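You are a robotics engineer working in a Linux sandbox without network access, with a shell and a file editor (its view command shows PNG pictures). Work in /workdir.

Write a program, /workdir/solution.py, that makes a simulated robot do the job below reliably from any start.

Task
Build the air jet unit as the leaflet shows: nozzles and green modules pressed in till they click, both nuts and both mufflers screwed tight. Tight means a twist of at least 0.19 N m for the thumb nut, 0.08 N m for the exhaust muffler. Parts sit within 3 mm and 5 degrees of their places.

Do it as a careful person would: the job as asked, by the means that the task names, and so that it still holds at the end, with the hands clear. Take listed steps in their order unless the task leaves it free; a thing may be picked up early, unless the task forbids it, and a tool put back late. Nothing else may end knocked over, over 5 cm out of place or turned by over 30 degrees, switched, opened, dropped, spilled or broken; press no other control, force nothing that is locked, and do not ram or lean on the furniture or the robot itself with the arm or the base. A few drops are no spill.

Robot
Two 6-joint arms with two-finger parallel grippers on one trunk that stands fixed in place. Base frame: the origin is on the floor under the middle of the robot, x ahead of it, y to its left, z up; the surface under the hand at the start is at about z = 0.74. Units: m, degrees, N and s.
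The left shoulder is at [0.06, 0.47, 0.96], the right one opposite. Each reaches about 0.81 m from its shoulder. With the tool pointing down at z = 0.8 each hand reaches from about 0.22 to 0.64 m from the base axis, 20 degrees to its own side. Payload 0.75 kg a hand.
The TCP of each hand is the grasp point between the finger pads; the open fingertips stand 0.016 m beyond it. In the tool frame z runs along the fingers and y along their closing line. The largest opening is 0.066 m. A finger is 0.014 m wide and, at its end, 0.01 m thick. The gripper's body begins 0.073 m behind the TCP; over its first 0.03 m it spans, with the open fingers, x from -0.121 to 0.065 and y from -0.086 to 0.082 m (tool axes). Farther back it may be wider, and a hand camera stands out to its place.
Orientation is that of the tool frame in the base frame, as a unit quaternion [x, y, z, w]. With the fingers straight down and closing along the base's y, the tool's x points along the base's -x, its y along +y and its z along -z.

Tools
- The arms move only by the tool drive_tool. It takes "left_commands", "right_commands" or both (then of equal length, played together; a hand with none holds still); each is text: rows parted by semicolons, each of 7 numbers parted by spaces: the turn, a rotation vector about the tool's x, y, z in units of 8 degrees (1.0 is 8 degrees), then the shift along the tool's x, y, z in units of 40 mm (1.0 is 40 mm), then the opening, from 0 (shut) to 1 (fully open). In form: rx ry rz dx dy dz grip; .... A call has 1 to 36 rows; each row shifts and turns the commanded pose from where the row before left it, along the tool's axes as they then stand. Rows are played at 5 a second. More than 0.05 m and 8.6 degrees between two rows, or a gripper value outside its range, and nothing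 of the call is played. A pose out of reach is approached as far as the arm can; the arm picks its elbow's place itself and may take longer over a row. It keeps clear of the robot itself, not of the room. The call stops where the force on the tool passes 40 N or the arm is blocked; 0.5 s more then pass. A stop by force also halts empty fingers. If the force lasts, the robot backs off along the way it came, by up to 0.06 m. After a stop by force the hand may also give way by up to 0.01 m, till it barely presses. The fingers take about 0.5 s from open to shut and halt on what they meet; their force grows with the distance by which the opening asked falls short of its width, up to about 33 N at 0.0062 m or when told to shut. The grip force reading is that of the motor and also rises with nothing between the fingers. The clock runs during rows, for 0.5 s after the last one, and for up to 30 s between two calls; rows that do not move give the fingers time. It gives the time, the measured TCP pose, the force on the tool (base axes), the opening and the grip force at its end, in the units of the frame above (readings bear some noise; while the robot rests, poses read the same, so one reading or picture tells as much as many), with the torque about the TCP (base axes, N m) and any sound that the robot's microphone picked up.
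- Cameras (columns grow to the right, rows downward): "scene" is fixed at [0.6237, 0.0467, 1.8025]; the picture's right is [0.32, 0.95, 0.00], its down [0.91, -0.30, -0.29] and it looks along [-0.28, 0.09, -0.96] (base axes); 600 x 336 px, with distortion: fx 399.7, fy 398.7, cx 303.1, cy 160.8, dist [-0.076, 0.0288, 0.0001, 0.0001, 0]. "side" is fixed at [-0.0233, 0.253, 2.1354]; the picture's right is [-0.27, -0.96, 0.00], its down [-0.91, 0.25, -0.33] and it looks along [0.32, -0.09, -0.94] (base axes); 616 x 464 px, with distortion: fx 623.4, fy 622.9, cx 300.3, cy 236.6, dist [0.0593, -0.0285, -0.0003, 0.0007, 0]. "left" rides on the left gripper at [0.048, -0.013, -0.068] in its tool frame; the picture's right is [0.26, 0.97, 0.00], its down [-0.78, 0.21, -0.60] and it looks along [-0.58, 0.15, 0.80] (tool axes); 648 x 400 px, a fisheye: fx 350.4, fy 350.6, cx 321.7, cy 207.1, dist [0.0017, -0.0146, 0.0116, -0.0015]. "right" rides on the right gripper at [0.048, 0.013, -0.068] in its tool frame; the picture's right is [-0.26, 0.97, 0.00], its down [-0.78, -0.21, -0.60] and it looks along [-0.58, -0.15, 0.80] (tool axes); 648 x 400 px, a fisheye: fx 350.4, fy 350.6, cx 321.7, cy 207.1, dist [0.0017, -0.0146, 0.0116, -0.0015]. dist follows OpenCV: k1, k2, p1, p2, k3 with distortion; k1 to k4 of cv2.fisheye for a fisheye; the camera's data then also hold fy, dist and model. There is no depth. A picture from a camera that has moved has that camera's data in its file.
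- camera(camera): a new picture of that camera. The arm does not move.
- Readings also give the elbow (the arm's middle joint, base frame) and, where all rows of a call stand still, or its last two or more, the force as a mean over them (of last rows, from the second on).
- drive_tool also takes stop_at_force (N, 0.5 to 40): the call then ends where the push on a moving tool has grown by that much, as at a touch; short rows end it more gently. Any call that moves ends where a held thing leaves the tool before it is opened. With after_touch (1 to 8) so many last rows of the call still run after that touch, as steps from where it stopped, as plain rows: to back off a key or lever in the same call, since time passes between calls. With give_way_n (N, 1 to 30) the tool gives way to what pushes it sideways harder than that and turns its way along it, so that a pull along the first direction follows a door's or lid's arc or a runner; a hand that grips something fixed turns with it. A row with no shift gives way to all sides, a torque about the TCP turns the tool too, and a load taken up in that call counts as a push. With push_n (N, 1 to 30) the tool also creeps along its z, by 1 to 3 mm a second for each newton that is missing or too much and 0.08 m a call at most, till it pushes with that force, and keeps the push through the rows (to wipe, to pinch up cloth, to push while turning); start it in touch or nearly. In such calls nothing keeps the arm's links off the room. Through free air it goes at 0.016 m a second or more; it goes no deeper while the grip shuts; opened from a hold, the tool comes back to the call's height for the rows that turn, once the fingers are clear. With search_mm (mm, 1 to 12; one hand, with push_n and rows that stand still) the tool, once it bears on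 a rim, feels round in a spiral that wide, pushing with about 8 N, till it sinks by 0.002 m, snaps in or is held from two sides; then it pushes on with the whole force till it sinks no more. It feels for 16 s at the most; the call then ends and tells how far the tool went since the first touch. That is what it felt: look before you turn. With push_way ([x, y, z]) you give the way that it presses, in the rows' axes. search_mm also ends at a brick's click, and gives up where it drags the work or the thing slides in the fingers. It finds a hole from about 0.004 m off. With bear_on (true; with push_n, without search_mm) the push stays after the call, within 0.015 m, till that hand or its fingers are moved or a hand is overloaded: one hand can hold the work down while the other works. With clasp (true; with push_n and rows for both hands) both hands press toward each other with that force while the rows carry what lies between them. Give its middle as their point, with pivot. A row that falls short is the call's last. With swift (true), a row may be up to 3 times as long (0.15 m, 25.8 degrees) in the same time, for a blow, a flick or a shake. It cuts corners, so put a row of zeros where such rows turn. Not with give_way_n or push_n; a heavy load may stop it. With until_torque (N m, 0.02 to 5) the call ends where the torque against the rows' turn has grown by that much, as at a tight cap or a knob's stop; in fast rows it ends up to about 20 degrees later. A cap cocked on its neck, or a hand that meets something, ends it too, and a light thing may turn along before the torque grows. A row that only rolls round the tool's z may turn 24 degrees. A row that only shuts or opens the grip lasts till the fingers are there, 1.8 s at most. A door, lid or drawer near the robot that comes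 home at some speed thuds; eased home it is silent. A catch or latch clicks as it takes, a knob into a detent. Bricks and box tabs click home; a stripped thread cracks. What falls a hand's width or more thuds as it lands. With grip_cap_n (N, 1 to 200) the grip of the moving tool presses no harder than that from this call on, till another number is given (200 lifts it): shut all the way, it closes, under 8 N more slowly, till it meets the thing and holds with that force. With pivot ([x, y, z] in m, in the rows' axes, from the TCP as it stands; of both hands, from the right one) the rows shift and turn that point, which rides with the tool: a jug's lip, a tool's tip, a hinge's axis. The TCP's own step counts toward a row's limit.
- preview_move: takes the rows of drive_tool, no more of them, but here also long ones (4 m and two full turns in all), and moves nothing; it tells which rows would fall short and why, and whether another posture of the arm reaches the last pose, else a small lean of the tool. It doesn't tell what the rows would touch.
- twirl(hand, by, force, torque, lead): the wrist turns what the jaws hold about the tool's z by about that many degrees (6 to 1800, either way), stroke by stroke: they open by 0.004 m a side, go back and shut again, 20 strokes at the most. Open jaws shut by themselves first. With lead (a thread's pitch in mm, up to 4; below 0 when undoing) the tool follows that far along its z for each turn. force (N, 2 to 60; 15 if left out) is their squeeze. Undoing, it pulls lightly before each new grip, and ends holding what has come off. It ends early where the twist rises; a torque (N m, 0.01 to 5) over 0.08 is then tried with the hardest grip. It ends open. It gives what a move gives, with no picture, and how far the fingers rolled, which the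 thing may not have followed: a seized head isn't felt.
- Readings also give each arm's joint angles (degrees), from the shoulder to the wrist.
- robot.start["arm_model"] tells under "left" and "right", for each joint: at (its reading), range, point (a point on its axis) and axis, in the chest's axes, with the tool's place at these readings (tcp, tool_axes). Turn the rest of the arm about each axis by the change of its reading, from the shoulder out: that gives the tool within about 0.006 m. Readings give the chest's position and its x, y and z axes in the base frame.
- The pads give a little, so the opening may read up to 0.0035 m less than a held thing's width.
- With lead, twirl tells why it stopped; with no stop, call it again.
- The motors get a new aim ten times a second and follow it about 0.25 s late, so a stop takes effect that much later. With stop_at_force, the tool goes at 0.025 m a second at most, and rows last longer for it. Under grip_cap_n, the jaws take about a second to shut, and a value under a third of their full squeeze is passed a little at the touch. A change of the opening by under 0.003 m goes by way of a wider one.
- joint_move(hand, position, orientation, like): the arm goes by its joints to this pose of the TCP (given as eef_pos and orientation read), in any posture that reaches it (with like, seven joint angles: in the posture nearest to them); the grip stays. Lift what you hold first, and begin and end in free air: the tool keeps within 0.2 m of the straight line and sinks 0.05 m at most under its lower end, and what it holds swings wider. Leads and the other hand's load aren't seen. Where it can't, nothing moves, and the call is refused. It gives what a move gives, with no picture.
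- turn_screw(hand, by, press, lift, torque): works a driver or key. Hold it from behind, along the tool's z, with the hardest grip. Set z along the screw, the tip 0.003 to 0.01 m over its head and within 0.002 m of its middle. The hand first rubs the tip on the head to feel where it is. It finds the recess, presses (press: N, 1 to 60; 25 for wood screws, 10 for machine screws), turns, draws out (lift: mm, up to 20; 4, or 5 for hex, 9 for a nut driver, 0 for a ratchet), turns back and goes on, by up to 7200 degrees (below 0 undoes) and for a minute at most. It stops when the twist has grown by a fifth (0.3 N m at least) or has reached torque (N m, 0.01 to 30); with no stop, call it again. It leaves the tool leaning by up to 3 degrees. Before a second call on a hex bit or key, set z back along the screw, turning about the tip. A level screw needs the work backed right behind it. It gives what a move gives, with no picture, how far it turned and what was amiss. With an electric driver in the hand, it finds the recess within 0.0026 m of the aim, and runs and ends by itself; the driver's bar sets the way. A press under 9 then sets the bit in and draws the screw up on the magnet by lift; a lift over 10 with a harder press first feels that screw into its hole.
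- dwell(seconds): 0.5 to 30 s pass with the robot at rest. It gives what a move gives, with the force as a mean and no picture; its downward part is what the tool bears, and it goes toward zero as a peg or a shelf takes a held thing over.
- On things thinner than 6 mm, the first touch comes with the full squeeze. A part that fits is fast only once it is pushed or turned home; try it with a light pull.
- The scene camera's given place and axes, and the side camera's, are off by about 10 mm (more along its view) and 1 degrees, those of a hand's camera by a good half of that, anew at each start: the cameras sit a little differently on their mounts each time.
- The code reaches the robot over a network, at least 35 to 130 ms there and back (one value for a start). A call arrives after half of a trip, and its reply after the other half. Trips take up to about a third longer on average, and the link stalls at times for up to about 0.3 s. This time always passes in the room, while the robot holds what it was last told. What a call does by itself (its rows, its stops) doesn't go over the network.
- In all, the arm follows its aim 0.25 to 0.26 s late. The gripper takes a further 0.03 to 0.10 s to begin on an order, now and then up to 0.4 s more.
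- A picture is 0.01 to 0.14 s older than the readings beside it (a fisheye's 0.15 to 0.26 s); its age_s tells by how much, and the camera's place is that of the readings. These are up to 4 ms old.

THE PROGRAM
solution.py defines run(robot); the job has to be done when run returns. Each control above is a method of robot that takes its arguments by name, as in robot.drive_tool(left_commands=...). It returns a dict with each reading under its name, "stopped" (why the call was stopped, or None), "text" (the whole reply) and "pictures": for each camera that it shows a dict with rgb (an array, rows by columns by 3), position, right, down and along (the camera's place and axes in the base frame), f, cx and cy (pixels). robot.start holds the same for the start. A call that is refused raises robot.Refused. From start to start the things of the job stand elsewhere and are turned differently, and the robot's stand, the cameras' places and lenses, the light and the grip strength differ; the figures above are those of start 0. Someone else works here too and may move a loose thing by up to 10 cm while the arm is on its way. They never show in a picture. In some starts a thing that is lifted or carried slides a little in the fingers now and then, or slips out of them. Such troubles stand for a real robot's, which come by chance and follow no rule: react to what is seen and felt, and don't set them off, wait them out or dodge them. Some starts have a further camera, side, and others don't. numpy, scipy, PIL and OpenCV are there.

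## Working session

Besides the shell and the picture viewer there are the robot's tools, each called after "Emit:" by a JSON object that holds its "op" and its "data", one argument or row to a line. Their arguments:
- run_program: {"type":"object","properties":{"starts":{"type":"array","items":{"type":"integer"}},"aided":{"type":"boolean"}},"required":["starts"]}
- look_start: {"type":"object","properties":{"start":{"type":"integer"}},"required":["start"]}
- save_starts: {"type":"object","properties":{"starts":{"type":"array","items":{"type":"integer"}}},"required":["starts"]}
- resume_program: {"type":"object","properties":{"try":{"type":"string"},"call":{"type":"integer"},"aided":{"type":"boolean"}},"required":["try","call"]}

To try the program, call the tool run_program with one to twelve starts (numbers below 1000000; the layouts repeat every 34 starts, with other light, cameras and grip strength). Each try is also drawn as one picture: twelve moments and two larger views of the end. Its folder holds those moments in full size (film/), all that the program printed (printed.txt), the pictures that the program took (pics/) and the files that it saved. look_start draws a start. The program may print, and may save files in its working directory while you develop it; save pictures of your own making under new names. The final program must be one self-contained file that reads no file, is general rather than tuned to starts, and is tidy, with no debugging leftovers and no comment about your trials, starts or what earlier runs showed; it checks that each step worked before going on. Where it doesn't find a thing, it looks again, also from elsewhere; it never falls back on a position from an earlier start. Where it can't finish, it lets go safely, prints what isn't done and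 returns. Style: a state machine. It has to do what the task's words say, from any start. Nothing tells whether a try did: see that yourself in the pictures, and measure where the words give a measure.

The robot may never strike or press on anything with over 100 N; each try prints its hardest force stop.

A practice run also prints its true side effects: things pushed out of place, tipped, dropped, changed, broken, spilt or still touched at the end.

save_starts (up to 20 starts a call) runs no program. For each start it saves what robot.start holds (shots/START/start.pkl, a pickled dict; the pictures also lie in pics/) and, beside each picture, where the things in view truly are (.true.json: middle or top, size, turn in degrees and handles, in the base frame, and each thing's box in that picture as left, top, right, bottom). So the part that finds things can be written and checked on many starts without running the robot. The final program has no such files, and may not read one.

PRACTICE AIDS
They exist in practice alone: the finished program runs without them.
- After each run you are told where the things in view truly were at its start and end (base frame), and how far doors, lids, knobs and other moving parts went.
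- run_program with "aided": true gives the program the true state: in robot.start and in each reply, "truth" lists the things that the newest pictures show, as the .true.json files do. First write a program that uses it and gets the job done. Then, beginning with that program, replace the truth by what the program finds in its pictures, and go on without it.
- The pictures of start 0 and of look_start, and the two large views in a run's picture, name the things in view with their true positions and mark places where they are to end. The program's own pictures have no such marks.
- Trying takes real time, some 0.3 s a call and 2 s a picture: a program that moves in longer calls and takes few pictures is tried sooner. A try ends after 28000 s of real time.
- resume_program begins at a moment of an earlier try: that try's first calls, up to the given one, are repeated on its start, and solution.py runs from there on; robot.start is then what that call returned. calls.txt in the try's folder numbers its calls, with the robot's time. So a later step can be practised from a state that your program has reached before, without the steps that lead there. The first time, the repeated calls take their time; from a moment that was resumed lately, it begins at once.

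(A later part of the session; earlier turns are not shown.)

```bash
cd /workdir; cat src/l_job.py
```

```text
from k_bench import *


# ------------------------------------------------------------------ the job

Task = namedtuple("Task", "action kind seat part", defaults=[None])
MOST_SETBACKS, MOST_STEPS, MOST_CLEARINGS = 10, 150, 4
# The squeeze (N), and the twists (N m, with the wrist's friction) that mean tight: in two strokes, or in one.
Screwing = namedtuple("Screwing", "squeeze firm strong")
SCREWING = {NUT.name: Screwing(200, NUT.twist + 0.08, NUT.twist + 0.17), MUFFLER.name: Screwing(24, MUFFLER.twist + 0.11, MUFFLER.twist + 0.17)}


def leaflet():
    """The leaflet's steps. The nuts go down loosely, then tight by turns, so that the bar stays level."""
    tasks = []
    for kind in (NOZZLE, VALVE, BAR, NUT, MODULE, MUFFLER):
        seats = [seat for other, seat in UNIT_SEATS if other is kind]
        tasks += [Task("fit", kind, seat) for seat in seats]
        if kind is NUT:
            tasks += [Task("run down", kind, seat) for seat in seats[:1]]
            tasks += [Task("tighten", kind, seat) for seat in seats[::-1] + seats[1:]]
        elif kind is MUFFLER:
            tasks += [Task("tighten", kind, seat) for seat in seats[::-1]]
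    return tasks


def clearing(part):
    """The task of setting a part aside, at a place from which it is easily fitted."""
    return Task("clear", part.kind, [seat for kind, seat in UNIT_SEATS if kind is part.kind][-1], part)


def holes_of(off):
    """Where, in mm, the holes of a bar lie that is so far off its seat."""
    return apply(off, [(x * MM, 0, 0) for x in STUDS]) / MM


class Job:
    """The state machine: each state does one step, checks it, and returns the next state."""

    def __init__(self, robot):
        self.robot, self.bench, self.tasks = robot, Bench(robot), leaflet()
        self.unit = Thing(self.bench.belief, MANIFOLD, [])
        self.tray = Thing(self.bench.belief, TRAY, [Part(kind, at) for kind, at in TRAY_SEATS])
        self.ready, self.why, self.setbacks, self.steps = False, "it makes no headway", 0, 0
        self.arm, self.cleared, self.origin = self.bench.arms[0], [], flat(0.45, 0.1, TABLE)
        self.thing = self.part = self.grasp = self.twin = self.place = self.hauling = None
        self.lost, self.fell, self.seating, self.planned = None, None, False, np.eye(4)

    def run(self):
        state = self.survey
        while state:
            self.steps += 1
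            if self.setbacks > MOST_SETBACKS or self.steps > MOST_STEPS:
                state = self.give_up
            log("STATE", state.__name__, "call", self.robot.n, "t", self.robot.t, *([self.task.action, self.task.kind.name] if self.tasks else []))  # DEV
            try:
                state = state()
            except Exception as why:
                if not isinstance(why, Setback): import traceback; say(traceback.format_exc()[-700:])  # DEV
                say("SETBACK call", self.robot.n, state.__name__, why)  # DEV
                self.why, self.setbacks = str(why), self.setbacks + 1
                if isinstance(why, Hindered):
                    self.arm.failed_at.append(self.planned)
                state = None if state == self.give_up else self.recover

    @property
    def task(self):
        return self.tasks[0]

    def task_done(self):
        self.tasks.pop(0)
        self.setbacks = self.steps = 0
        for arm in self.bench.arms:
            arm.failed_at.clear()
        return self.choose

    def route(self, task, toppled=False, but=None, later=False):
        """The ways into a task's seat: as things stand, or later, when the kinds before it are fitted."""
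        kind, at = task.kind, self.unit.at()
        before = itertools.takewhile(lambda pair: later and pair[0] is not kind, UNIT_SEATS)
        room = self.bench.room(but, [Body(other.solids, at @ seat) for other, seat in before])
        ledges = [at @ ledge for ledge in UNIT_LEDGES] if kind.name not in (VALVE.name, BAR.name) else []
        return Route(self.bench.arms, room, kind, at @ task.seat, self.bench.stands() + ledges, toppled)

    def spare_parts(self, kind):
        return [(thing, part) for thing in self.bench.things for part in thing.parts if part.kind is kind and not part.seated]

    def seated_part(self, seat):
        return next(part for part in self.unit.parts if part.seated and norm((part.at - seat)[:2, 3]) < 4 * MM
                    and part.kind is self.task.kind)

    def height(self):
        """How far, in mm, the held part is above the place that it is brought to."""
        return (self.arm.load_at() - self.unit.at() @ self.place)[2, 3] / MM

    def holding_at(self, height, aside=STILL):
        """The tool's pose that holds the part so many mm above the place that it is brought to, or a step aside."""
        return raised(self.unit.at() @ self.place @ nudge(aside), height) @ inv(self.arm.load.at)

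    def look_at_unit(self):
        """Sees the manifold and what the hand holds in one picture."""
        picture = self.bench.look(self.arm, self.unit)
        if picture is None:
            self.lost = self.unit
            raise Setback("the manifold is not where it was")
        if self.arm.load:
            observe_load(self.arm, picture, self.bench.bodies())
        return picture

    # -- getting to know the bench

    def survey(self):
        self.bench.things.clear()
        self.bench.look_down()
        for thing in (self.unit, self.tray):
            if not self.bench.find(thing):
                self.setbacks += 2
                raise Setback("the %s was not found" % thing.kind.name)
        return self.calibrate

    def calibrate(self):
        if not self.bench.calibrate():
            raise Setback("the pictures of the manifold and the tray disagree")
        self.bench.register_overview()
        self.ready = True
        return self.take_stock

    def take_stock(self):
        for task in self.tasks:
            if task.action == "fit" and not any(task.kind is kind for kind, _ in TRAY_SEATS):
                self.bench.find(Thing(self.bench.belief, task.kind))
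        dump(self)  # DEV
        return self.look_ahead

    def look_ahead(self):
        """Has those parts fetched first that would be hard to get at once the unit has grown."""
        for thing in self.bench.things:
            if thing.single:
                task = clearing(thing.parts[0])
                later, now = (self.route(task, but=task.part, later=later).pick(thing.at())[0] for later in (True, False))
                log("   ahead", thing.kind.name, thing.at()[:2, 3] / MM, later, now)  # DEV
                if later > now + 3:
                    self.tasks.insert(0, task)
        return self.choose

    def search(self):
        """Looks for a thing that has been moved, or for one more part of the kind that is due."""
        thing, last = (self.lost, self.lost.at()) if self.lost else (Thing(self.bench.belief, self.task.kind), None)
        self.lost = None
        if self.bench.find(thing, last):
            return self.resume()
        if not thing.single:
            raise Setback("the %s was not found" % thing.kind.name)
        self.fell = self.origin if last is None else last
        return self.retrieve

    def retrieve(self):
        """Looks for a part that has fallen or toppled."""
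        last, self.fell = self.fell, None
        if not self.bench.find_fallen(self.task.kind, last, self.origin):
            self.setbacks += 2
            raise Setback("the %s was not found" % self.task.kind.name)
        return self.choose

    def mislaid(self, why):
        """Gives up the place of the chosen part, so that it is searched for."""
        self.fell = self.origin = self.thing.at() @ self.part.at
        self.bench.forget(self.thing, self.part)
        return Hindered(why % self.part.kind.name)

    # -- taking a part

    def choose(self):
        if not self.tasks:
            return self.inspect
        if self.task.action in ("run down", "tighten"):
            return self.screw
        spares = self.spare_parts(self.task.kind)
        if self.task.action == "clear":
            spares = [pair for pair in spares if pair[1] is self.task.part]
        if not spares:
            return self.task_done() if self.task.action == "clear" else self.search
        plans, shoulder = [], self.bench.arms[0].shoulder
        for thing, part in sorted(spares, key=lambda pair: (pair[0] is not self.unit, upright(pair[1].at),
                                                            norm((pair[0].at() @ pair[1].at)[:3, 3] - shoulder))):
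            route = self.route(self.task, not upright(part.at), but=part)
            plans.append((*route.pick(thing.at() @ part.at), thing, part, route))
            if plans[-1][0] < (8 if thing is self.unit or not upright(part.at) else 4):
                break
        price, self.arm, self.grasp, self.twin, self.thing, self.part, route = min(plans, key=lambda plan: plan[0])
        log("   pick", price, self.arm.name, "tilt", tilt_of(self.grasp.at) / DEG, "across", self.grasp.across, self.gripping()[:3, 3] / MM)  # DEV
        if price > 3 and self.thing.single and self.setbacks < 6:
            ways = rakes if self.task.kind is BAR else tugs
            hauls = [haul for arm in self.bench.arms for haul in ways(arm, route, self.thing.at() @ self.part.at)]
            self.hauling = min(hauls, key=lambda haul: haul.price, default=None)
            if self.hauling and self.hauling.price < price:
                return self.haul
        return self.approach if price < np.inf else self.make_room

    def make_room(self):
        """Has the nearest neighbour of a part that no hand can take set aside first."""
        if self.task.action == "clear":
            self.tasks.pop(0)
            return self.choose
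        frame, solid = inv(self.thing.at() @ self.part.at), max(self.part.kind.solids, key=lambda solid: solid.radius)
        others = [(solid.distance(apply(frame @ thing.at() @ part.at, middle_of(part.kind))[None])[0], part)
                  for thing in self.bench.things for part in thing.parts
                  if not part.seated and part is not self.part and part not in self.cleared]
        distance, part = min(others, key=lambda pair: pair[0], default=(np.inf, None))
        if distance > (0.11 if self.thing.single else 0.055) or len(self.cleared) >= MOST_CLEARINGS:
            self.setbacks += 2
            raise Setback("no hand can take a " + self.task.kind.name)
        self.cleared.append(part)
        self.tasks.insert(0, clearing(part))
        return self.choose

    def haul(self):
        """Drags a far part nearer over the table: the bar with shut fingers from behind, any other part in a pinch."""
        _, arm, opening, start, end, leaves = self.hauling
        log("   haul", self.hauling.price, arm.name, opening, "tilt", tilt_of(start) / DEG, start[:3, 3] / MM, end[:3, 3] / MM)  # DEV
        self.arm, self.planned, lay = arm, start, self.thing.at()
        arm.set_opening(opening)
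        self.bench.travel(arm, raised(start if opening else end, 40))
        if self.bench.look(arm, self.thing) is None or norm((self.thing.at() - lay)[:2, 3]) > 8 * MM:
            raise self.mislaid("the %s is not where it was")
        start, end = (shifted(T, (self.thing.at() - lay)[:3, 3]) for T in (start, end))
        arm.move(raised(start, 40), raised(start, 40), raised(start, 8), stride=0.012, stop_at_force=18)
        arm.settle(start, (0, 0, TIP_Z * MM), within=(1.5, 1.5, 5), tries=4)
        arm.shut_on(0, grip_cap_n=15)
        arm.go(raised(end, 2 if opening else 0), stride=0.005, stop_at_force=15, free=False)
        arm.set_opening(opening)
        arm.drive([STILL] * 2, grip_cap_n=200)
        aside = STILL[:3] if opening else unit((start - end)[:3, 3]) * 0.01
        arm.move(raised(shifted(arm.tool(), aside), 10), raised(arm.tool(), 40), stride=0.012)
        self.bench.forget(self.thing, self.part)
        self.fell, self.origin, self.setbacks = leaves, leaves, self.setbacks + 1
        return self.retrieve

    def gripping(self):
        return self.thing.at() @ self.part.at @ self.twin @ self.grasp.at

    def approach(self):
        arm, self.planned = self.arm, self.gripping()
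        arm.set_opening(self.grasp.across + PICK_PLAY)
        self.bench.travel(arm, raised(self.planned, 35))
        picture, standing = self.bench.look(arm, self.thing), upright(self.part.at)
        if picture is None:
            if self.thing.single and not standing:
                raise self.mislaid("the %s is not where it was")
            self.lost = self.thing
            raise Setback("the %s is not where it was" % self.thing.kind.name)
        if not self.thing.single:
            spread = spread_of((0.7, 0.7, 0.2), (0.5, 0.5, 2)) if standing else spread_of((2, 2, 0.3), (0.5, 0.5, 4))
            seen = observe_part(arm, picture, self.part.kind, [self.thing.at() @ self.part.at], self.bench.bodies(but=self.part), spread)
            if seen is not None:
                self.part.at = inv(self.thing.at()) @ seen
            elif not standing:
                raise self.mislaid("the %s is not where it was")
        moved = step_of(inv(self.planned) @ self.gripping())
        return self.choose if norm(moved[:3]) > 6 * MM or norm(moved[3:]) > 6 * DEG else self.grip

    def grip(self):
        arm, part, target = self.arm, self.part, self.gripping()
        if norm(arm.miss(target)[:2]) > 2.5 * MM:
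            arm.move(raised(target, 30))
        arm.move(raised(target, 1), stride=0.012, stop_at_force=18)
        arm.settle(target, within=(1.2, 1.3, 1.5))
        self.bench.overview_fresh = False
        if not arm.shut_on(self.grasp.across):
            raise self.mislaid("the fingers did not get the %s")
        self.origin = self.thing.at() @ part.at
        at = inv(arm.tool()) @ self.origin @ self.twin
        at = shifted(at, [0, apply(inv(self.grasp.at) - at, middle_of(part.kind))[1], 0])
        arm.load = Load(part.kind, at, at)
        self.bench.forget(self.thing, part)
        arm.snapped, self.place = False, self.task.seat
        if self.in_mouth():
            self.place = min((self.place @ twin for twin in twins_of(part.kind)), key=lambda at: abs(yaw_of(inv(self.unit.at() @ at) @ arm.load_at())))
            return self.sink_bar if part.kind is BAR else self.sink
        return self.lift

    def lift(self):
        arm, start = self.arm, self.arm.tool()
        arm.move(raised(start, 4), raised(start, 8), raised(start, 12), raised(start, 16), raised(start, 45), rest=2)
        observe_load(arm, arm.shoot(), self.bench.bodies())
        return self.carry

    def carry(self):
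        arm, grasp = self.arm, self.grasp
        slid = step_of(grasp.at @ arm.load.at)
        if norm(slid[:3]) > 3 * MM or norm(slid[3:]) > 5 * DEG:
            log("   slid", slid / np.repeat([MM, DEG], 3))  # DEV
            grasp = self.grasp = grasp._replace(at=inv(arm.load.at))
        aside = self.task.action == "clear"
        price, place, final = self.route(self.task, tilt_of(grasp.at) > 49 * DEG, later=aside).drop(arm, grasp, aside)
< truncated lines 296-336 >
...g) is None:
            raise self.mislaid("the %s did not stay where it was put")
        return self.choose

    def align(self):
        arm, rim = self.arm, self.task.kind.rim
        self.bench.travel(arm, self.holding_at(rim + 12))
        self.look_at_unit()
        arm.move(self.holding_at(rim + 3), stride=0.005)
        within = (0.6 if self.task.kind.fastening in ("pins", "studs") else 0.9, 1.8, 0.2 if self.task.kind is BAR else 1.0)
        for _ in range(3):
            arm.settle(self.holding_at(rim + 2.5), arm.load.at[:3, 3], within)
            arm.drive([STILL])
            self.look_at_unit()
            miss = arm.miss(self.holding_at(rim + 2.5), arm.load.at[:3, 3])
            log("   aligned", miss / np.repeat([MM, DEG], 3))  # DEV
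            if norm(miss[:2]) < (within[0] + 0.4) * MM and abs(miss[5]) < 1.5 * within[2] * DEG:
                break
        arm.snapped = False
        return self.sink_bar if self.task.kind is BAR else self.sink

    def press(self, force, search=None):
        """Pushes the held part straight down, feeling for the mouth within so many mm."""
        way = [float(v) for v in -self.arm.tool()[2, :3]]
        self.arm.drive([STILL] * (3 if search else 10), push_n=force, push_way=way, **({"search_mm": search} if search else {}))
        log("   pressed", force, self.height())  # DEV

    def off_place(self):
        """The held part's pose, counted from the place that it is brought to."""
        return inv(self.unit.at() @ self.place) @ self.arm.load_at()

    def in_mouth(self):
        """Whether the held part has entered its seat."""
        off = inv(self.unit.at() @ self.task.seat) @ self.arm.load_at()
        if self.task.kind is BAR:
            return abs(off[0, 3]) < 8 * MM and (np.abs(holes_of(off)[:, 1:]) < (4, 17.5)).all()
        return upright(off) and norm(off[:2, 3]) < 4 * MM and off[2, 3] / MM < self.task.kind.entry + 3

    def glance(self):
        """Corrects the places of the manifold and of the held part, if a picture shows them."""
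        picture = self.bench.look(self.arm, self.unit)
        if picture:
            observe_load(self.arm, picture, self.bench.bodies())
        log("   sunk", step_of(self.off_place()) / np.repeat([MM, DEG], 3))  # DEV

    def check_entry(self):
        self.glance()
        if not self.in_mouth():
            raise Setback("the %s did not go into its seat" % self.task.kind.name)

    def sink(self):
        kind, self.seating = self.task.kind, True
        self.lower(kind.entry - 2)
        if kind.fastening == "click":
            return self.click
        for search in (3, 4):
            if self.height() > kind.entry + 0.4 * min(kind.rim - kind.entry, 6):
                self.press(7, search)
                self.lower(kind.entry - 2)
        self.check_entry()
        return self.start_thread if kind.fastening == "thread" else self.release

    def rub(self, *offsets, depth=3):
        """Slides the held bar, under a light push, through these offsets (mm) along and across its place."""
        start, frame = self.holding_at(self.height() - depth), (self.unit.at() @ self.place)[:3, :2]
        self.arm.go(*(shifted(start, frame @ offset * MM) for offset in offsets), stride=0.0008, free=False)
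        log("   rubbed", self.height(), self.arm.force)  # DEV

    def sink_bar(self):
        """Gets the bar onto both studs. Where it comes to lie on them, it is lifted and aimed against its miss."""
        arm, aside, self.seating = self.arm, np.zeros(6), True
        for attempt in range(6):
            self.lower(12.5)
            self.glance()
            if self.in_mouth():
                return self.bed_bar
            miss = step_of(self.off_place()) * [1, 1, 0, 0, 0, 1]
            aside = aside / 2 - 0.25 * miss
            arm.relax()
            arm.go(self.holding_at(BAR.rim + 3.5, miss), stride=0.0025, free=False)
            if abs(miss[1]) > 8 * MM or lean_of(arm.tool() @ inv(self.grasp.at)) > 7 * DEG:
                break
            arm.settle(self.holding_at(BAR.rim + 2.5, aside), arm.load.at[:3, 3], (0.6, 1.8, 0.2))
            if attempt in (1, 3):
                self.rub((0, 0), (-3, 0), (3, 0), (0, 0), depth=5)
        raise Setback("the bar did not go onto its studs")

    def bed_bar(self):
        """Gets the bar past the shoulders of the posts, by rubbing it to and fro across them."""
        for attempt in range(6):
            self.lower(-2)
            self.glance()
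            if holes_of(self.off_place())[:, 2].max() < 4:
                break
            self.arm.relax()
            ways = [3.5 * np.array([math.sin(angle), math.cos(angle)]) for angle in np.array([0, 90]) * DEG + attempt * 0.6]
            self.rub(ways[0], -ways[0], ways[1], -ways[1], (0, 0))
        return self.release

    def click(self):
        """Presses till the click is heard. A part that the full force finds all the way down has clicked before."""
        for force, search in ((20, 3), (28, 3), (30, None)):
            if not self.arm.snapped:
                self.press(force, search)
            if self.arm.snapped:
                break
            self.check_entry()
        self.arm.snapped |= self.height() < 1.2
        return self.release

    def start_thread(self):
        """Gives the part a first turn before it is let go."""
        arm, at = self.arm, self.unit.at() @ self.place
        last = max((last for first, last in arcs(arm, self.bench.room(), at, self.grasp) if first == 0), default=0)
        if last:
            self.turn(min(last, 320), until_torque=0.1)
        return self.release

    def release(self):
        self.let_go()
        return self.review

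    def review(self):
        """Looks whether the part is in its seat; if it only stands there, it is the next to be taken."""
        kind, seat = self.task.kind, self.task.seat
        expected = raised(seat, kind.entry if kind.fastening == "thread" else 0)
        seen, self.seating = self.see_seated(kind, expected), False
        if kind.fastening == "click":
            down = self.arm.snapped
        else:
            down = seen is not None and self.in_place(seen, expected, 2 if kind is BAR else 5)
        self.fell = self.unit.at() @ seat if seen is None and not down else None
        if self.fell is not None:
            raise Setback("the %s is not in its seat" % kind.name)
        part = Part(kind, seen)
        self.unit.parts.append(part)
        if not down:
            raise Setback("the %s is not down in its seat" % kind.name)
        part.at, part.seated = expected, True
        return self.task_done()

    def see_seated(self, kind, expected, but=None):
        """The pose on the manifold in which a new picture shows a part, if need be from other sides, or None."""
        arm, point = self.arm, (self.unit.at() @ expected)[:3, 3]
        guesses = [raised(expected, lift) for lift in (0, 5, 10)]
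        if kind is BAR:
            guesses += [raised(expected, 4.5) @ pose(turn=about(1, pitch * DEG)) for pitch in (-2.5, 2.5)]
        for roll in (0, 50, -50):
            if roll or norm((arm.tool()[:3, 3] - point)[:2]) > 0.06:
                self.bench.view(arm, point, 0.125, roll)
            seen = observe_part(arm, self.look_at_unit(), kind, [self.unit.at() @ at for at in guesses],
                                self.bench.bodies(but=but), spread_of((1, 1, 2), (2, 2, 1.5)))
            if seen is not None:
                return inv(self.unit.at()) @ seen
        return None

    @staticmethod
    def in_place(at, seat, lean=5):
        off = inv(seat) @ at
        return norm(off[:2, 3]) < 3 * MM and off[2, 3] < 3 * MM and lean_of(off) < lean * DEG

    # -- screwing

    def turn(self, by, **options):
        """Turns the hand clockwise about the seat's axis, by so many degrees; False if it is stopped."""
        arm, tool = self.arm, self.arm.tool()
        if tilt_of(self.grasp.at) < 4 * DEG:
            count = math.ceil(abs(by) / 24)
            options = options if by > 0 else {}
            return arm.drive([np.r_[0, 0, 0, 0, 0, by / count * DEG]] * count, **options)
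        axis, count = pose((self.unit.at() @ self.task.seat)[:3, 3]), math.ceil(abs(by) / 6)
        return arm.go(*(axis @ spot(0, 0, 0, -by * (k + 1) / count) @ inv(axis) @ tool for k in range(count)), free=False)

    def stroke(self, length):
        """One clockwise stroke, slow once the twist rises, and ended where the fingers slip: its length and its most twist.

        Late in the stroke of a leaning hand, the joints' friction reads like twist and isn't counted.
        """
        arm, kind, plumb = self.arm, self.task.kind, tilt_of(self.grasp.at) < 4 * DEG
        limits, done, most, creep, slips = SCREWING[kind.name], 0, 0.0, 0, 0
        while done < length - 3 and slips < 5 and arm.width / MM > self.grasp.across - 5:
            before = yaw_of(arm.tool() @ inv(self.grasp.at))
            by = min(length - done, 4 if creep else 10 if done == 0 else 360 if plumb else 25)
            free = self.turn(by, **({"until_torque": kind.twist / 2} if by > 10 else {}))
            done += by if free else max(1, (before - yaw_of(arm.tool() @ inv(self.grasp.at)) + 0.2) % (2 * math.pi) / DEG - 11)
            most = max(most, arm.twist) if plumb or done < 62 else most
            slips += 5 if arm.twist >= limits.strong else arm.twist > limits.firm
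            creep = 8 if not free or arm.twist > min(0.15, kind.twist + 0.04) else max(creep - 1, 0)
            log("     turn", by, done, free, "twist", arm.twist, arm.force)  # DEV
        return done, most

    def screw(self):
        kind, seat, part = self.task.kind, self.task.seat, self.seated_part(self.task.seat)
        arm, self.grasp, first, last = plan_strokes(self.bench.arms, self.bench.room(but=part), kind, self.unit.at() @ seat)
        log("   strokes", arm.name, tilt_of(self.grasp.at) / DEG, first, last)  # DEV
        self.arm, opening, limits = arm, self.grasp.across + 10, SCREWING[kind.name]

        def start():
            return self.unit.at() @ part.at @ spot(0, 0, 0, -first) @ self.grasp.at

        self.planned = start()
        arm.set_opening(opening)
        self.bench.travel(arm, raised(start(), 30))
        self.look_at_unit()
        arm.move(raised(start(), 1), stride=0.012, stop_at_force=18)
        self.look_at_unit()
        turns, firm = 0.0, 0
        while True:
            arm.settle(start(), apply(inv(self.grasp.at), (0, 0, (kind.tips + 6) * MM)), within=(1.0, 1.5, 8), tries=4)
            if not arm.shut_on(self.grasp.across, grip_cap_n=min(limits.squeeze / math.cos(tilt_of(self.grasp.at)), 200)):
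                raise Hindered("the fingers did not get the " + kind.name)
            done, most = self.stroke(last - first)
            arm.set_opening(opening)
            arm.drive([STILL] * 2, grip_cap_n=200)
            turns, firm = turns + done / 360, firm + (most > limits.firm)
            height = max((part.at - seat)[2, 3] / MM - done / 360, 0)
            part.at = raised(seat, height)
            log("   stroke", done, most, "turns", turns, "height", height)  # DEV
            if most >= limits.strong or firm > 1 or (self.task.action == "run down" and height < 1.6):
                break
            if turns > kind.entry + 6:
                raise Setback("the %s does not get tight" % kind.name)
            self.turn(-done)
            if height < 0.5:
                arm.drive([STILL])
                self.look_at_unit()
        arm.move(raised(arm.tool(), 25), stride=0.012, rest=2)
        seen = self.see_seated(kind, part.at, but=part)
        if self.task.action == "tighten":
            if seen is None or not self.in_place(seen, seat):
                raise Setback("the %s is not down in its seat" % kind.name)
            part.at = seat
        return self.task_done()

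    # -- troubles and the end

    def recover(self):
        """Frees the hand upward, and takes the job up again where it stands."""
        arm = self.arm
        if arm.load and arm.width < 4 * MM:
            self.fell, arm.load = arm.load_at(), None
            self.seating = norm((self.fell - self.unit.at() @ self.task.seat)[:3, 3]) < 0.04
        elif arm.load and self.seating:
            self.seating = self.in_mouth()
            if self.seating:
                return self.release
        if not arm.load and arm.grip < 0.1:
            arm.set_opening(max(arm.width / MM, self.grasp.across if self.grasp else 0) + 10)
            arm.drive([STILL] * 2, grip_cap_n=200)
        arm.move(shifted(arm.tool(), UP * max(TRANSIT - arm.tool()[2, 3], 0)), stride=0.012, rest=2)
        return self.resume()

    def resume(self):
        """The state that deals with what is open."""
        open_matters = ((not self.ready, self.survey), (self.lost, self.search), (self.arm.load, self.carry),
                        (self.seating, self.review), (self.fell is not None, self.retrieve), (True, self.choose))
        return next(state for pending, state in open_matters if pending)

    def inspect(self):
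        """A last look at every seat."""
        self.arm = arm = self.bench.arms[0]
        arm.set_opening(66)
        unseen = list(self.unit.parts)
        for x, roll in ((-75, 0), (0, 0), (75, 0), (75, 90), (-75, 90), (-75, -90), (75, -90)):
            picture = self.bench.view(arm, apply(self.unit.at(), (x * MM, 0, 0)), 0.15, roll)
            if not observe(arm, picture, self.unit):
                continue
            for part in list(unseen):
                at = self.unit.at() @ part.at
                seen = observe_part(arm, picture, part.kind, [at], self.bench.bodies(but=part), spread_of(1, 1.5))
                if seen is not None and self.in_place(seen, at):
                    unseen.remove(part)
            if not unseen:
                break
        for part in unseen:
            print("Not seen in its seat at the end: a", part.kind.name)
        return self.finish

    def finish(self):
        for arm in self.bench.arms:
            self.bench.park(arm)
        return None

    def give_up(self):
        """Says what is left, puts down what the hand holds, and clears the bench."""
        print("Stopped, since %s. Not done: %s." % (self.why, ", ".join("%s %s" % (t.action, t.kind.name) for t in self.tasks)))
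        arm = self.arm
        if arm.load:
            arm.go(shifted(arm.tool(), UP * (TABLE - arm.load_at()[2, 3])), stride=0.005, stop_at_force=10)
            arm.open_to(self.grasp.across + 10)
        return self.finish() if arm.go(shifted(arm.tool(), UP * 0.06), stride=0.012) else None


def run(robot):
    robot = Spy(robot)  # DEV
    robot.Refused = robot.r.Refused  # DEV
    job = Job(robot)  # DEV
    job.run()  # DEV
    return say("END calls", robot.n, "t", robot.t, "pics", COUNT[0], "left", len(job.tasks))  # DEV
    Job(robot).run()
```

```bash
cd /workdir; sed -n 290,340p src/l_job.py; cat src/h_sight.py
```

```text
        slid = step_of(grasp.at @ arm.load.at)
        if norm(slid[:3]) > 3 * MM or norm(slid[3:]) > 5 * DEG:
            log("   slid", slid / np.repeat([MM, DEG], 3))  # DEV
            grasp = self.grasp = grasp._replace(at=inv(arm.load.at))
        aside = self.task.action == "clear"
        price, place, final = self.route(self.task, tilt_of(grasp.at) > 49 * DEG, later=aside).drop(arm, grasp, aside)
        log("   drop", price, place[:3, 3] / MM, final)  # DEV
        if price == np.inf:
            raise Setback("there is no place for the " + arm.load.kind.name)
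        self.place, self.planned = inv(self.unit.at()) @ place, place @ grasp.at
        return self.align if final else self.set_down

    # -- putting it down

    def lower(self, floor):
        """Lowers the held part in short stages, till it bears on something or is down at that height."""
        arm, aim = self.arm, self.height()
        while self.height() > floor + 1:
            aim = min(aim - 1.5, max(aim - 4.5, floor - 1))
            arm.go(raised(arm.tool(), aim - self.height()), stride=0.0025, free=False)
            log("   lower", aim, self.height(), arm.force)  # DEV
            if self.height() - aim > (1.5 if arm.force[2] > 5 else 7):
                break

    def let_go(self):
        arm = self.arm
        arm.open_to(self.grasp.across + DROP_PLAY + 2)
        arm.move(raised(arm.tool(), 40), stride=0.012, rest=2)

    def set_down(self):
        arm, kind = self.arm, self.task.kind
        self.bench.travel(arm, self.holding_at(20))
        if upright(self.place) and self.place[2, 3] > 0.01:
            self.look_at_unit()
        else:
            observe_load(arm, arm.shoot(), self.bench.bodies())
        arm.move(self.holding_at(5), stride=0.005, stop_at_force=18)
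        arm.settle(self.holding_at(4), arm.load.at[:3, 3], within=(2, 1.5, 3), tries=4)
        self.lower(-2)
        place, held = self.unit.at() @ self.place, arm.load_at()
        if self.height() > 5:
            self.bench.avoided.append(Body([rod(0, 0, 0, 30, 50, None)], flat(*place[:2, 3], TABLE)))
            raise Setback("something is in the way of the " + kind.name)
        self.let_go()
        self.thing = self.bench.adopt(kind, flat(*held[:2, 3], place[2, 3], yaw_of(held @ inv(place))) @ pose(turn=place[:3, :3]))
        self.part = self.thing.parts[-1]
        if self.thing.single and self.bench.look(arm, self.thing) is None:
            raise self.mislaid("the %s did not stay where it was put")
        return self.choose

    def align(self):
from g_arm import *


# ------------------------------------------------------------------ seeing

Load = namedtuple("Load", "kind at taken_at")
IN_HAND = spread_of((1.5, 0.4, 1.5), (1, 2, 1))
SLIDES = [np.r_[x * MM, 0, z * MM, 0, turn * DEG, 0] for x, z, turn in
          ((0, 0, 0), (0, 4, 0), (4, 0, 0), (-4, 0, 0), (0, -4, 0), (0, 8, 0), (0, 0, 4), (0, 0, -4), (0, 0, 10), (0, 0, -10))]


def good(fit, least=0.55):
    return fit.score >= least and fit.count >= 15 and np.trace(fit.spread[:2, :2]) < (3 * MM) ** 2


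def merit(fit):
    return fit.score ** 2 * math.sqrt(fit.count)


def fit_thing(arm, picture, thing, others):
    """Lays a thing on a hand camera's picture: the fit, and what the filter needs to learn from it."""
    camera, at = arm.camera(), thing.at()
    pivot = pose(at[:3, 3] + UP * 0.02)

    def measure(mean):
        return step_of(inv(pivot) @ camera @ inv(arm.camera(mean)) @ thing.at(mean) @ inv(at) @ pivot)

    spread, gain = arm.belief.forecast(measure, [*arm.errors, *arm.wander, *thing.index], spread_of(0.2, 0.15))
    fit = match(picture, camera, thing.bodies(), [*arm.shades(), *others], pivot, spread)
    log("   obs", thing.kind.name, fit.score, fit.count, fit.step[:3] / MM, fit.step[3:] / DEG)  # DEV
    return spread, gain, fit


def observe(arm, picture, thing, others=(), least=0.55):
    """Learns from a picture of a thing; False if it doesn't show the thing there."""
    spread, gain, fit = fit_thing(arm, picture, thing, others)
    if good(fit, least):
        arm.belief.learn(spread, gain, fit)
    return good(fit, least)


def best_of(tries, kind):
    """The likeliest pose among pairs of fit and pose, or None. The first is favoured, and is enough if it fits well."""
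    first = next(tries)
    rivals = [] if good(first[0], 0.93 if kind is BAR else 0.7) else list(tries)
    fit, at = max([first, *rivals], key=lambda pair: merit(pair[0]) * (1 if pair is first else 0.85))
    return at if good(fit, 0.5) else None


def observe_part(arm, picture, kind, guesses, others, spread):
    """The pose in which a picture shows a part that should be near one of some poses, or None."""
    def attempt(at):
        pivot = at if upright(at) else pose(at[:3, 3])
        fit = match(picture, arm.camera(), [Body(kind.solids, at)], [*arm.shades(), *others], pivot, spread)
        log("   part", kind.name, fit.score, fit.count, fit.step[:3] / MM, fit.step[3:] / DEG)  # DEV
        return fit, pivot @ nudge(fit.step) @ inv(pivot) @ at

    return best_of(map(attempt, guesses), kind)


def observe_load(arm, picture, others):
    """Corrects the held part's place in the fingers, also where it has slid."""
    (kind, _, taken_at), tool = arm.load, arm.tool()

    def attempt(slide):
        start = nudge(slide) @ taken_at
        fit = match(picture, tool @ arm.mount, [Body(kind.solids, tool @ start)],
                    [Body(finger_shades(arm.width), tool), *others], tool, IN_HAND)
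        log("   load", kind.name, fit.score, fit.count, fit.step[:3] / MM, fit.step[3:] / DEG, "slid" if slide.any() else "")  # DEV
        return fit, nudge(fit.step) @ start

    at = best_of(map(attempt, SLIDES), kind)
    if at is not None:
        slid = step_of(at @ inv(taken_at))
        arm.load = Load(kind, at, at if norm(slid[:3]) > 3 * MM or norm(slid[3:]) > 4 * DEG else taken_at)
```

```bash
cd /workdir; cat src/g_arm.py src/e_parts.py
```

```text
from f_world import *


# ---------------------------------------------------------------- an arm

JOINT_ERROR = np.array([2.0, 1.5, 1.5, 2.5, 3.0, 3.0]) * DEG
WANDER = np.full(6, 0.12 * DEG)
STILL = np.zeros(6)


def lag(joints, way):
    """How far each joint's command must lead it, against weight and friction, to move it that way."""
    out = (about(1, joints[1]) @ (UPPER_ARM + about(1, joints[2])[:, 0] * FOREARM))[0] - 0.45
    sag = np.array([0.0, -1.03 - 2.74 * out, -0.5, 0.0, -0.05, 0.0])
    friction = np.array([0.27, 0.70 + 1.32 * out, 0.47, 0.19, 0.15, 0.3])
    return (sag + friction * way) * DEG


class Arm:
    """One arm, driven by true poses: it allows for the joints' errors and for their friction."""

    def __init__(self, robot, belief, name):
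        self.robot, self.belief, self.name, self.side = robot, belief, name, SIDES[name]
        start = robot.start
        self.shoulder = np.array(start["chest position"]) + np.array([0.06, 0.47 * self.side, 0]) @ start["chest axes"]
        self.errors, self.wander = belief.add(JOINT_ERROR), belief.add(WANDER)
        self.joints, self.load, self.grip = None, None, 1.0
        self.bias, self.stopped, self.snapped, self.failed_at = np.zeros(6), None, False, []
        self.note(start)
        self.aim = self.read
        self.mount = nominal_mount(self.side)
        self.given_mount = inv(self.read) @ Picture(start["pictures"][name]).given

    def note(self, reply):
        """Takes in the readings of a reply."""
        self.reply = reply
        self.read = pose(reply[self.name + "_eef_pos"], Rotation.from_quat(reply[self.name + "_orientation"]).as_matrix())
        self.width = reply[self.name + "_width"]
        self.twist = -float(np.array(reply[self.name + "_wrist_torque"]) @ self.read[:3, 2])
        self.force = np.array(reply[self.name + "_contact_force"])
        self.snapped |= any("heard" in line and ("snap" in line or "click" in line) for line in reply["text"].splitlines())
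        joints = inverse(self.shoulder, self.read)
        if self.joints is not None:
            self.belief.fade(self.wander, WANDER, math.exp(-0.05 - norm(joints - self.joints) / (15 * DEG)))
        self.joints = joints
        return reply

    def offsets(self, mean=None):
        mean = self.belief.mean if mean is None else mean
        return mean[self.errors] + mean[self.wander]

    def tool(self, mean=None):
        """Where the tool truly is."""
        return forward(self.shoulder, self.joints + self.offsets(mean))

    def camera(self, mean=None):
        return self.tool(mean) @ self.mount

    def shoot(self):
        picture = Picture(self.robot.camera(camera=self.name)["pictures"][self.name])
        self.joints = inverse(self.shoulder, picture.given @ inv(self.given_mount))
        shot(self, picture)  # DEV
        return picture

    def drive(self, steps, **options):
        """Plays steps of the commanded pose at the present opening; False if they were cut short."""
        for k in range(0, len(steps), 36):
            rows = ";".join(row(step, self.grip) for step in steps[k:k + 36])
            reply = self.note(self.robot.drive_tool(**{self.name + "_commands": rows}, **options))
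            for step in steps[k:k + 36]:
                self.aim = self.aim @ nudge(step)
            log("      J", self.robot.n, self.name[0], len(steps), self.joints / DEG, (inverse(self.shoulder, self.aim) - self.joints) / DEG, self.width / MM)  # DEV
            self.stopped = reply["stopped"]
            cut = bool(self.stopped) or "out of reach" in reply["text"]
            if cut or "push_n" in options:
                log("   STOP", self.name, self.force, extra(reply))  # DEV
                self.relax()
            if self.load and self.width < 4 * MM:
                raise Setback("the %s has left the fingers" % self.load.kind.name)
            if cut:
                return False
        return True

    def command(self, joints, way):
        """The pose to command so that the joints, moving that way, come to these angles."""
        return forward(self.shoulder, joints + lag(joints, way) + self.bias)

    def relax(self):
        """Commands the pose that the arm is in; after a stop or a push the commanded pose is not known."""
        self.aim = self.command(self.joints, 0)
        self.restate()

    def restate(self):
        """Commands the aim outright: over many rows the commanded pose strays from their sum."""
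        try:
            self.note(self.robot.joint_move(hand=self.name, like=self.reply[self.name + "_joint angles"],
                                            position=self.aim[:3, 3].tolist(),
                                            orientation=Rotation.from_matrix(self.aim[:3, :3]).as_quat().tolist()))
            log("      J", self.robot.n, self.name[0], 0, self.joints / DEG, (inverse(self.shoulder, self.aim) - self.joints) / DEG, self.width / MM)  # DEV
        except self.robot.Refused:
            log("   restate refused")  # DEV
            self.drive([STILL] * 2)

    def play(self, course, ways, rest=0, free=True, **options):
        """Drives the joints along a course of angles, each led by what it needs to move its way."""
        aim, steps = self.aim, []
        for joints, way in zip(course, ways):
            end = self.command(joints, way)
            step = step_of(inv(aim) @ end)
            for left in range(1 + int(max(norm(step[:3]) / 0.049, norm(step[3:]) / (8.5 * DEG))), 0, -1):
                steps.append(step_of(inv(aim) @ end) / left)
                aim = aim @ nudge(steps[-1])
        if not self.drive(steps + [STILL] * rest, **options):
            return False
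        if len(steps) > 10 and free:
            self.restate()
        if free:
            short = (course[-1] - self.joints) * (np.abs(ways[-1]) == 1)
            self.bias = np.clip(self.bias + 0.45 * short, -1.5 * DEG, 1.5 * DEG)
        return True

    def go(self, *targets, stride=0.035, **options):
        """Moves the tool in straight lines through true poses."""
        offsets, start, course = self.offsets(), self.tool(), [self.joints]
        for target in targets:
            turn = np.abs(inverse(self.shoulder, target) - inverse(self.shoulder, start))
            count = max(1, math.ceil(norm((target - start)[:3, 3]) / stride),
                        math.ceil(max(norm(spin_vector(inv(start) @ target)), abs(turn[5]) - abs(turn[0])) / (7.5 * DEG)))
            poses = [glide(self.shoulder, start, target, (k + 1) / count) for k in range(count)]
            course += [inverse(self.shoulder, within_reach(self.shoulder, T)) - offsets for T in poses]
            start = target
        ways, way = [], np.zeros(6)
        for move in np.diff(course, axis=0):
            way = np.where(np.abs(move) > 0.05 * DEG, np.sign(move), way)
            ways.append(way)
        return self.play(course, ways[:1] + ways, **options)

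    def move(self, *targets, **options):
        """Goes through free air."""
        if not self.go(*targets, **options):
            raise Hindered("the %s hand was stopped on its way" % self.name)

    def miss(self, target, point=(0, 0, 0)):
        """How far a point of the tool, and the tool's attitude, are from a target, in the base frame."""
        tool = self.tool()
        return np.r_[apply(target, point) - apply(tool, point), spin_vector(target @ inv(tool))]

    def settle(self, target, point=(0, 0, 0), within=(0.8, 1.5, 0.7), tries=5):
        """Creeps to a true pose till it misses by less than so many mm sideways, mm upward and degrees of roll.

        The stiff big joints go first; the last millimetres are left to the wrist.
        """
        target = within_reach(self.shoulder, target)
        for k in range(tries + 1):
            miss = self.miss(target, point)
            short = inverse(self.shoulder, target) - self.offsets() - self.joints
            wrist_miss = wrist_of(target) - wrist_of(self.tool())
            coarse = norm(wrist_miss[:2]) > 3 * MM or abs(miss[2]) > within[1] * MM
            if not coarse and norm(miss[:2]) < within[0] * MM and abs(miss[5]) < within[2] * DEG:
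                log("   settled", k, miss[:3] / MM, miss[3:] / DEG)  # DEV
                return True
            if k == tries:
                log("   unsettled", miss[:3] / MM, miss[3:] / DEG)  # DEV
                return False
            if coarse:
                way = np.where(np.abs(short) > 0.08 * DEG, np.sign(short), 0)
            else:
                tool, joints = self.tool(), self.joints + self.offsets()
                turned = [forward(self.shoulder, joints + np.eye(6)[j] * 1e-5) for j in (3, 4, 5)]
                slope = np.array([[*(apply(T, point) - apply(tool, point))[:2], spin_vector(T @ inv(tool))[2]] for T in turned])
                short = np.r_[0, 0, 0, np.linalg.solve(slope.T * 1e5, miss[[0, 1, 5]])]
                way = np.r_[0, 0.6, 0, np.where(np.abs(short[3:]) > 0.05 * DEG, np.sign(short[3:]), 0)]
            if not self.play([self.joints + short], [way], rest=1):
                return False

    def set_opening(self, width):
        """The opening, in mm, that the next rows ask for."""
        self.grip = float(np.clip(width * MM / FULL_OPENING, 0, 1))

    def open_to(self, width):
        self.load = None
        self.set_opening(width)
        self.drive([STILL] * 2)

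    def shut_on(self, width, **options):
        """Shuts the fingers; True if they hold something of that width."""
        self.set_opening(0)
        self.drive([STILL], **options)
        log("   shut", self.width / MM, self.reply[self.name + "_finger_force"], self.force)  # DEV
        return width - 4.5 < self.width / MM < width + 2.5

    def load_at(self):
        return self.tool() @ self.load.at

    def shades(self):
        """The bodies on this hand that hide others from its camera."""
        fingers = Body(finger_shades(self.width), self.tool())
        return [fingers, Body(self.load.kind.solids, self.load_at())] if self.load else [fingers]
from d_hand import *


# -------------------------------------------------------------- the parts

PITCHES, STUDS, ROWS = (-63, -21, 21, 63), (-105, 105), (-69, -23, 23, 69)

# A part's frame lies in the middle of its foot; lengths are in millimetres, angles in degrees.
#   turns: after this turn it looks the same (0 if it is round)
#   tips:  how high on it the fingertips reach
#   holds: where it can be gripped: x, y, the tool's turn, the width there, a price
#   rim:   how far above its seat it first meets the manifold
#   entry: how far above its seat it comes to rest when it is lowered into the mouth
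#   twist: the torque that counts as tight (N m)
Kind = namedtuple("Kind", "name solids turns tips holds rim entry fastening twist", defaults=[None] * 6)

NOZZLE = Kind("nozzle", [rod(0, 0, 0, 10, 8, "orange"), rod(0, 0, 10, 26, 14, "orange"),
                         rod(0, 0, 26, 39, 14, "orange", top=6.2), dot(0, 0, 39, 3, "dark")],
              0, 14, [(0, 0, 0, 14, 0)], 9, 5.8, "click")
VALVE = Kind("valve", [box(0, 11.8, 0, 23.1, 23.8, 36, "blue"), box(0, -18, 0, 31.8, 23.1, 23.6, "dark"),
                       dot(0, -18.2, 33.4, 6.1, "red")],
             360, 8, [(0, 8, 90, 24, 0), (0, 8, -90, 24, 0), (0, 0, 0, 60, 1.5), (0, 0, 180, 60, 1.5)], 6, 0, "pins")
BAR = Kind("bar", [box(0, 0, 0, 10, 236.6, 17.9, "red"), *(dot(x, 0, 10, 7.6, "dark") for x in STUDS)],
           180, 4, [(x, 0, 0, 18, (x / 40) ** 2) for x in (0, -42, 42)], 22, 9, "studs")
NUT = Kind("nut", [rod(0, 0, 0, 6, 14, "brass"), rod(0, 0, 6, 16, 25.3, "brass"), *(dot(0, 0, z, 7, "dark") for z in (-0.05, 16))],
           0, 5, [(0, 0, 0, 26, 0)], 12, 5.8, "thread", 0.19)
MODULE = Kind("module", [box(0, 0, 0, 8, 12, 20, "dark"), box(0, 0, 8, 35.3, 19.1, 27.2, "green"),
                         dot(0, 0, 36, 3.6, "brass")],
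              180, 17, [(0, 0, 90, 20, 0), (0, 0, 0, 28, 0)], 7.3, 6, "click")
MUFFLER = Kind("muffler", [rod(0, 0, 0, 7, 9.6, "dark"), rod(0, 0, 7, 11.6, 17.8, "dark"),
                           rod(0, 0, 11.6, 35, 17, "white"), rod(0, 0, 35, 37, 17, "white", top=14)],
               0, 17, [(0, 0, 0, 17, 0)], 7, 3, "thread", 0.08)

MANIFOLD = Kind("manifold", [
    box(0, 0, 0, 22, 270, 150, "grey", traced=False), box(0, -53, 22, 30.2, 164, 34, "dark"),
    *(rod(x, 62, 22, 31, 14.6, "brass") for x in PITCHES), *(rod(x, 62, 31, 32.9, 13.8, "dark") for x in PITCHES),
    *(rod(x, -45, 22, 29.2, 17.6, "brass") for x in (-116, 116)), *(dot(x, -45, 29.2, 10.4, "dark") for x in (-116, 116)),
    *(dot(x, 18, 22.1, 8.8, "dark") for x in PITCHES), *(dot(x, 18, 22.2, 6.1, "grey") for x in PITCHES),
    *(rod(x, 18, 22, 67, 6, None, traced=False) for x in STUDS)], 360)
TRAY = Kind("tray", [
    box(-5, 0, 0, 13.9, 150, 180, "grey", traced=False), *(dot(50, y, 13.9, 10.6, "dark") for y in (-46, 46)),
    *(dot(0, y, 13.9, 9.2, "dark") for y in ROWS), *(box(-55, y, 13.9, 13.95, 21.4, 13.4, "dark") for y in ROWS)], 360)


def spot(x, y, z, yaw=0):
    return flat(x * MM, y * MM, z * MM, yaw * DEG)


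# Where the parts stand in the tray, and where they are to end on the manifold, in the leaflet's order.
TRAY_SEATS = [*((NOZZLE, spot(0, y, 4)) for y in ROWS), *((MODULE, spot(-55, y, 6, 90)) for y in ROWS),
              *((MUFFLER, spot(50, y, 7)) for y in (-46, 46))]
UNIT_SEATS = [*((NOZZLE, spot(x, 62, 24)) for x in PITCHES), *((VALVE, spot(x, 6, 22)) for x in PITCHES),
              (BAR, spot(0, 18, 45.3)), *((NUT, spot(x, 18, 55.1)) for x in STUDS),
              *((MODULE, spot(x, -53, 22.9)) for x in PITCHES), *((MUFFLER, spot(x, -45, 22.3)) for x in (-116, 116))]
# Flat corners of the manifold where a small part can stand while it changes hands.
UNIT_LEDGES = [spot(x, y, 22) for x in (-118, -100, 100, 118) for y in (56, -15)]
```

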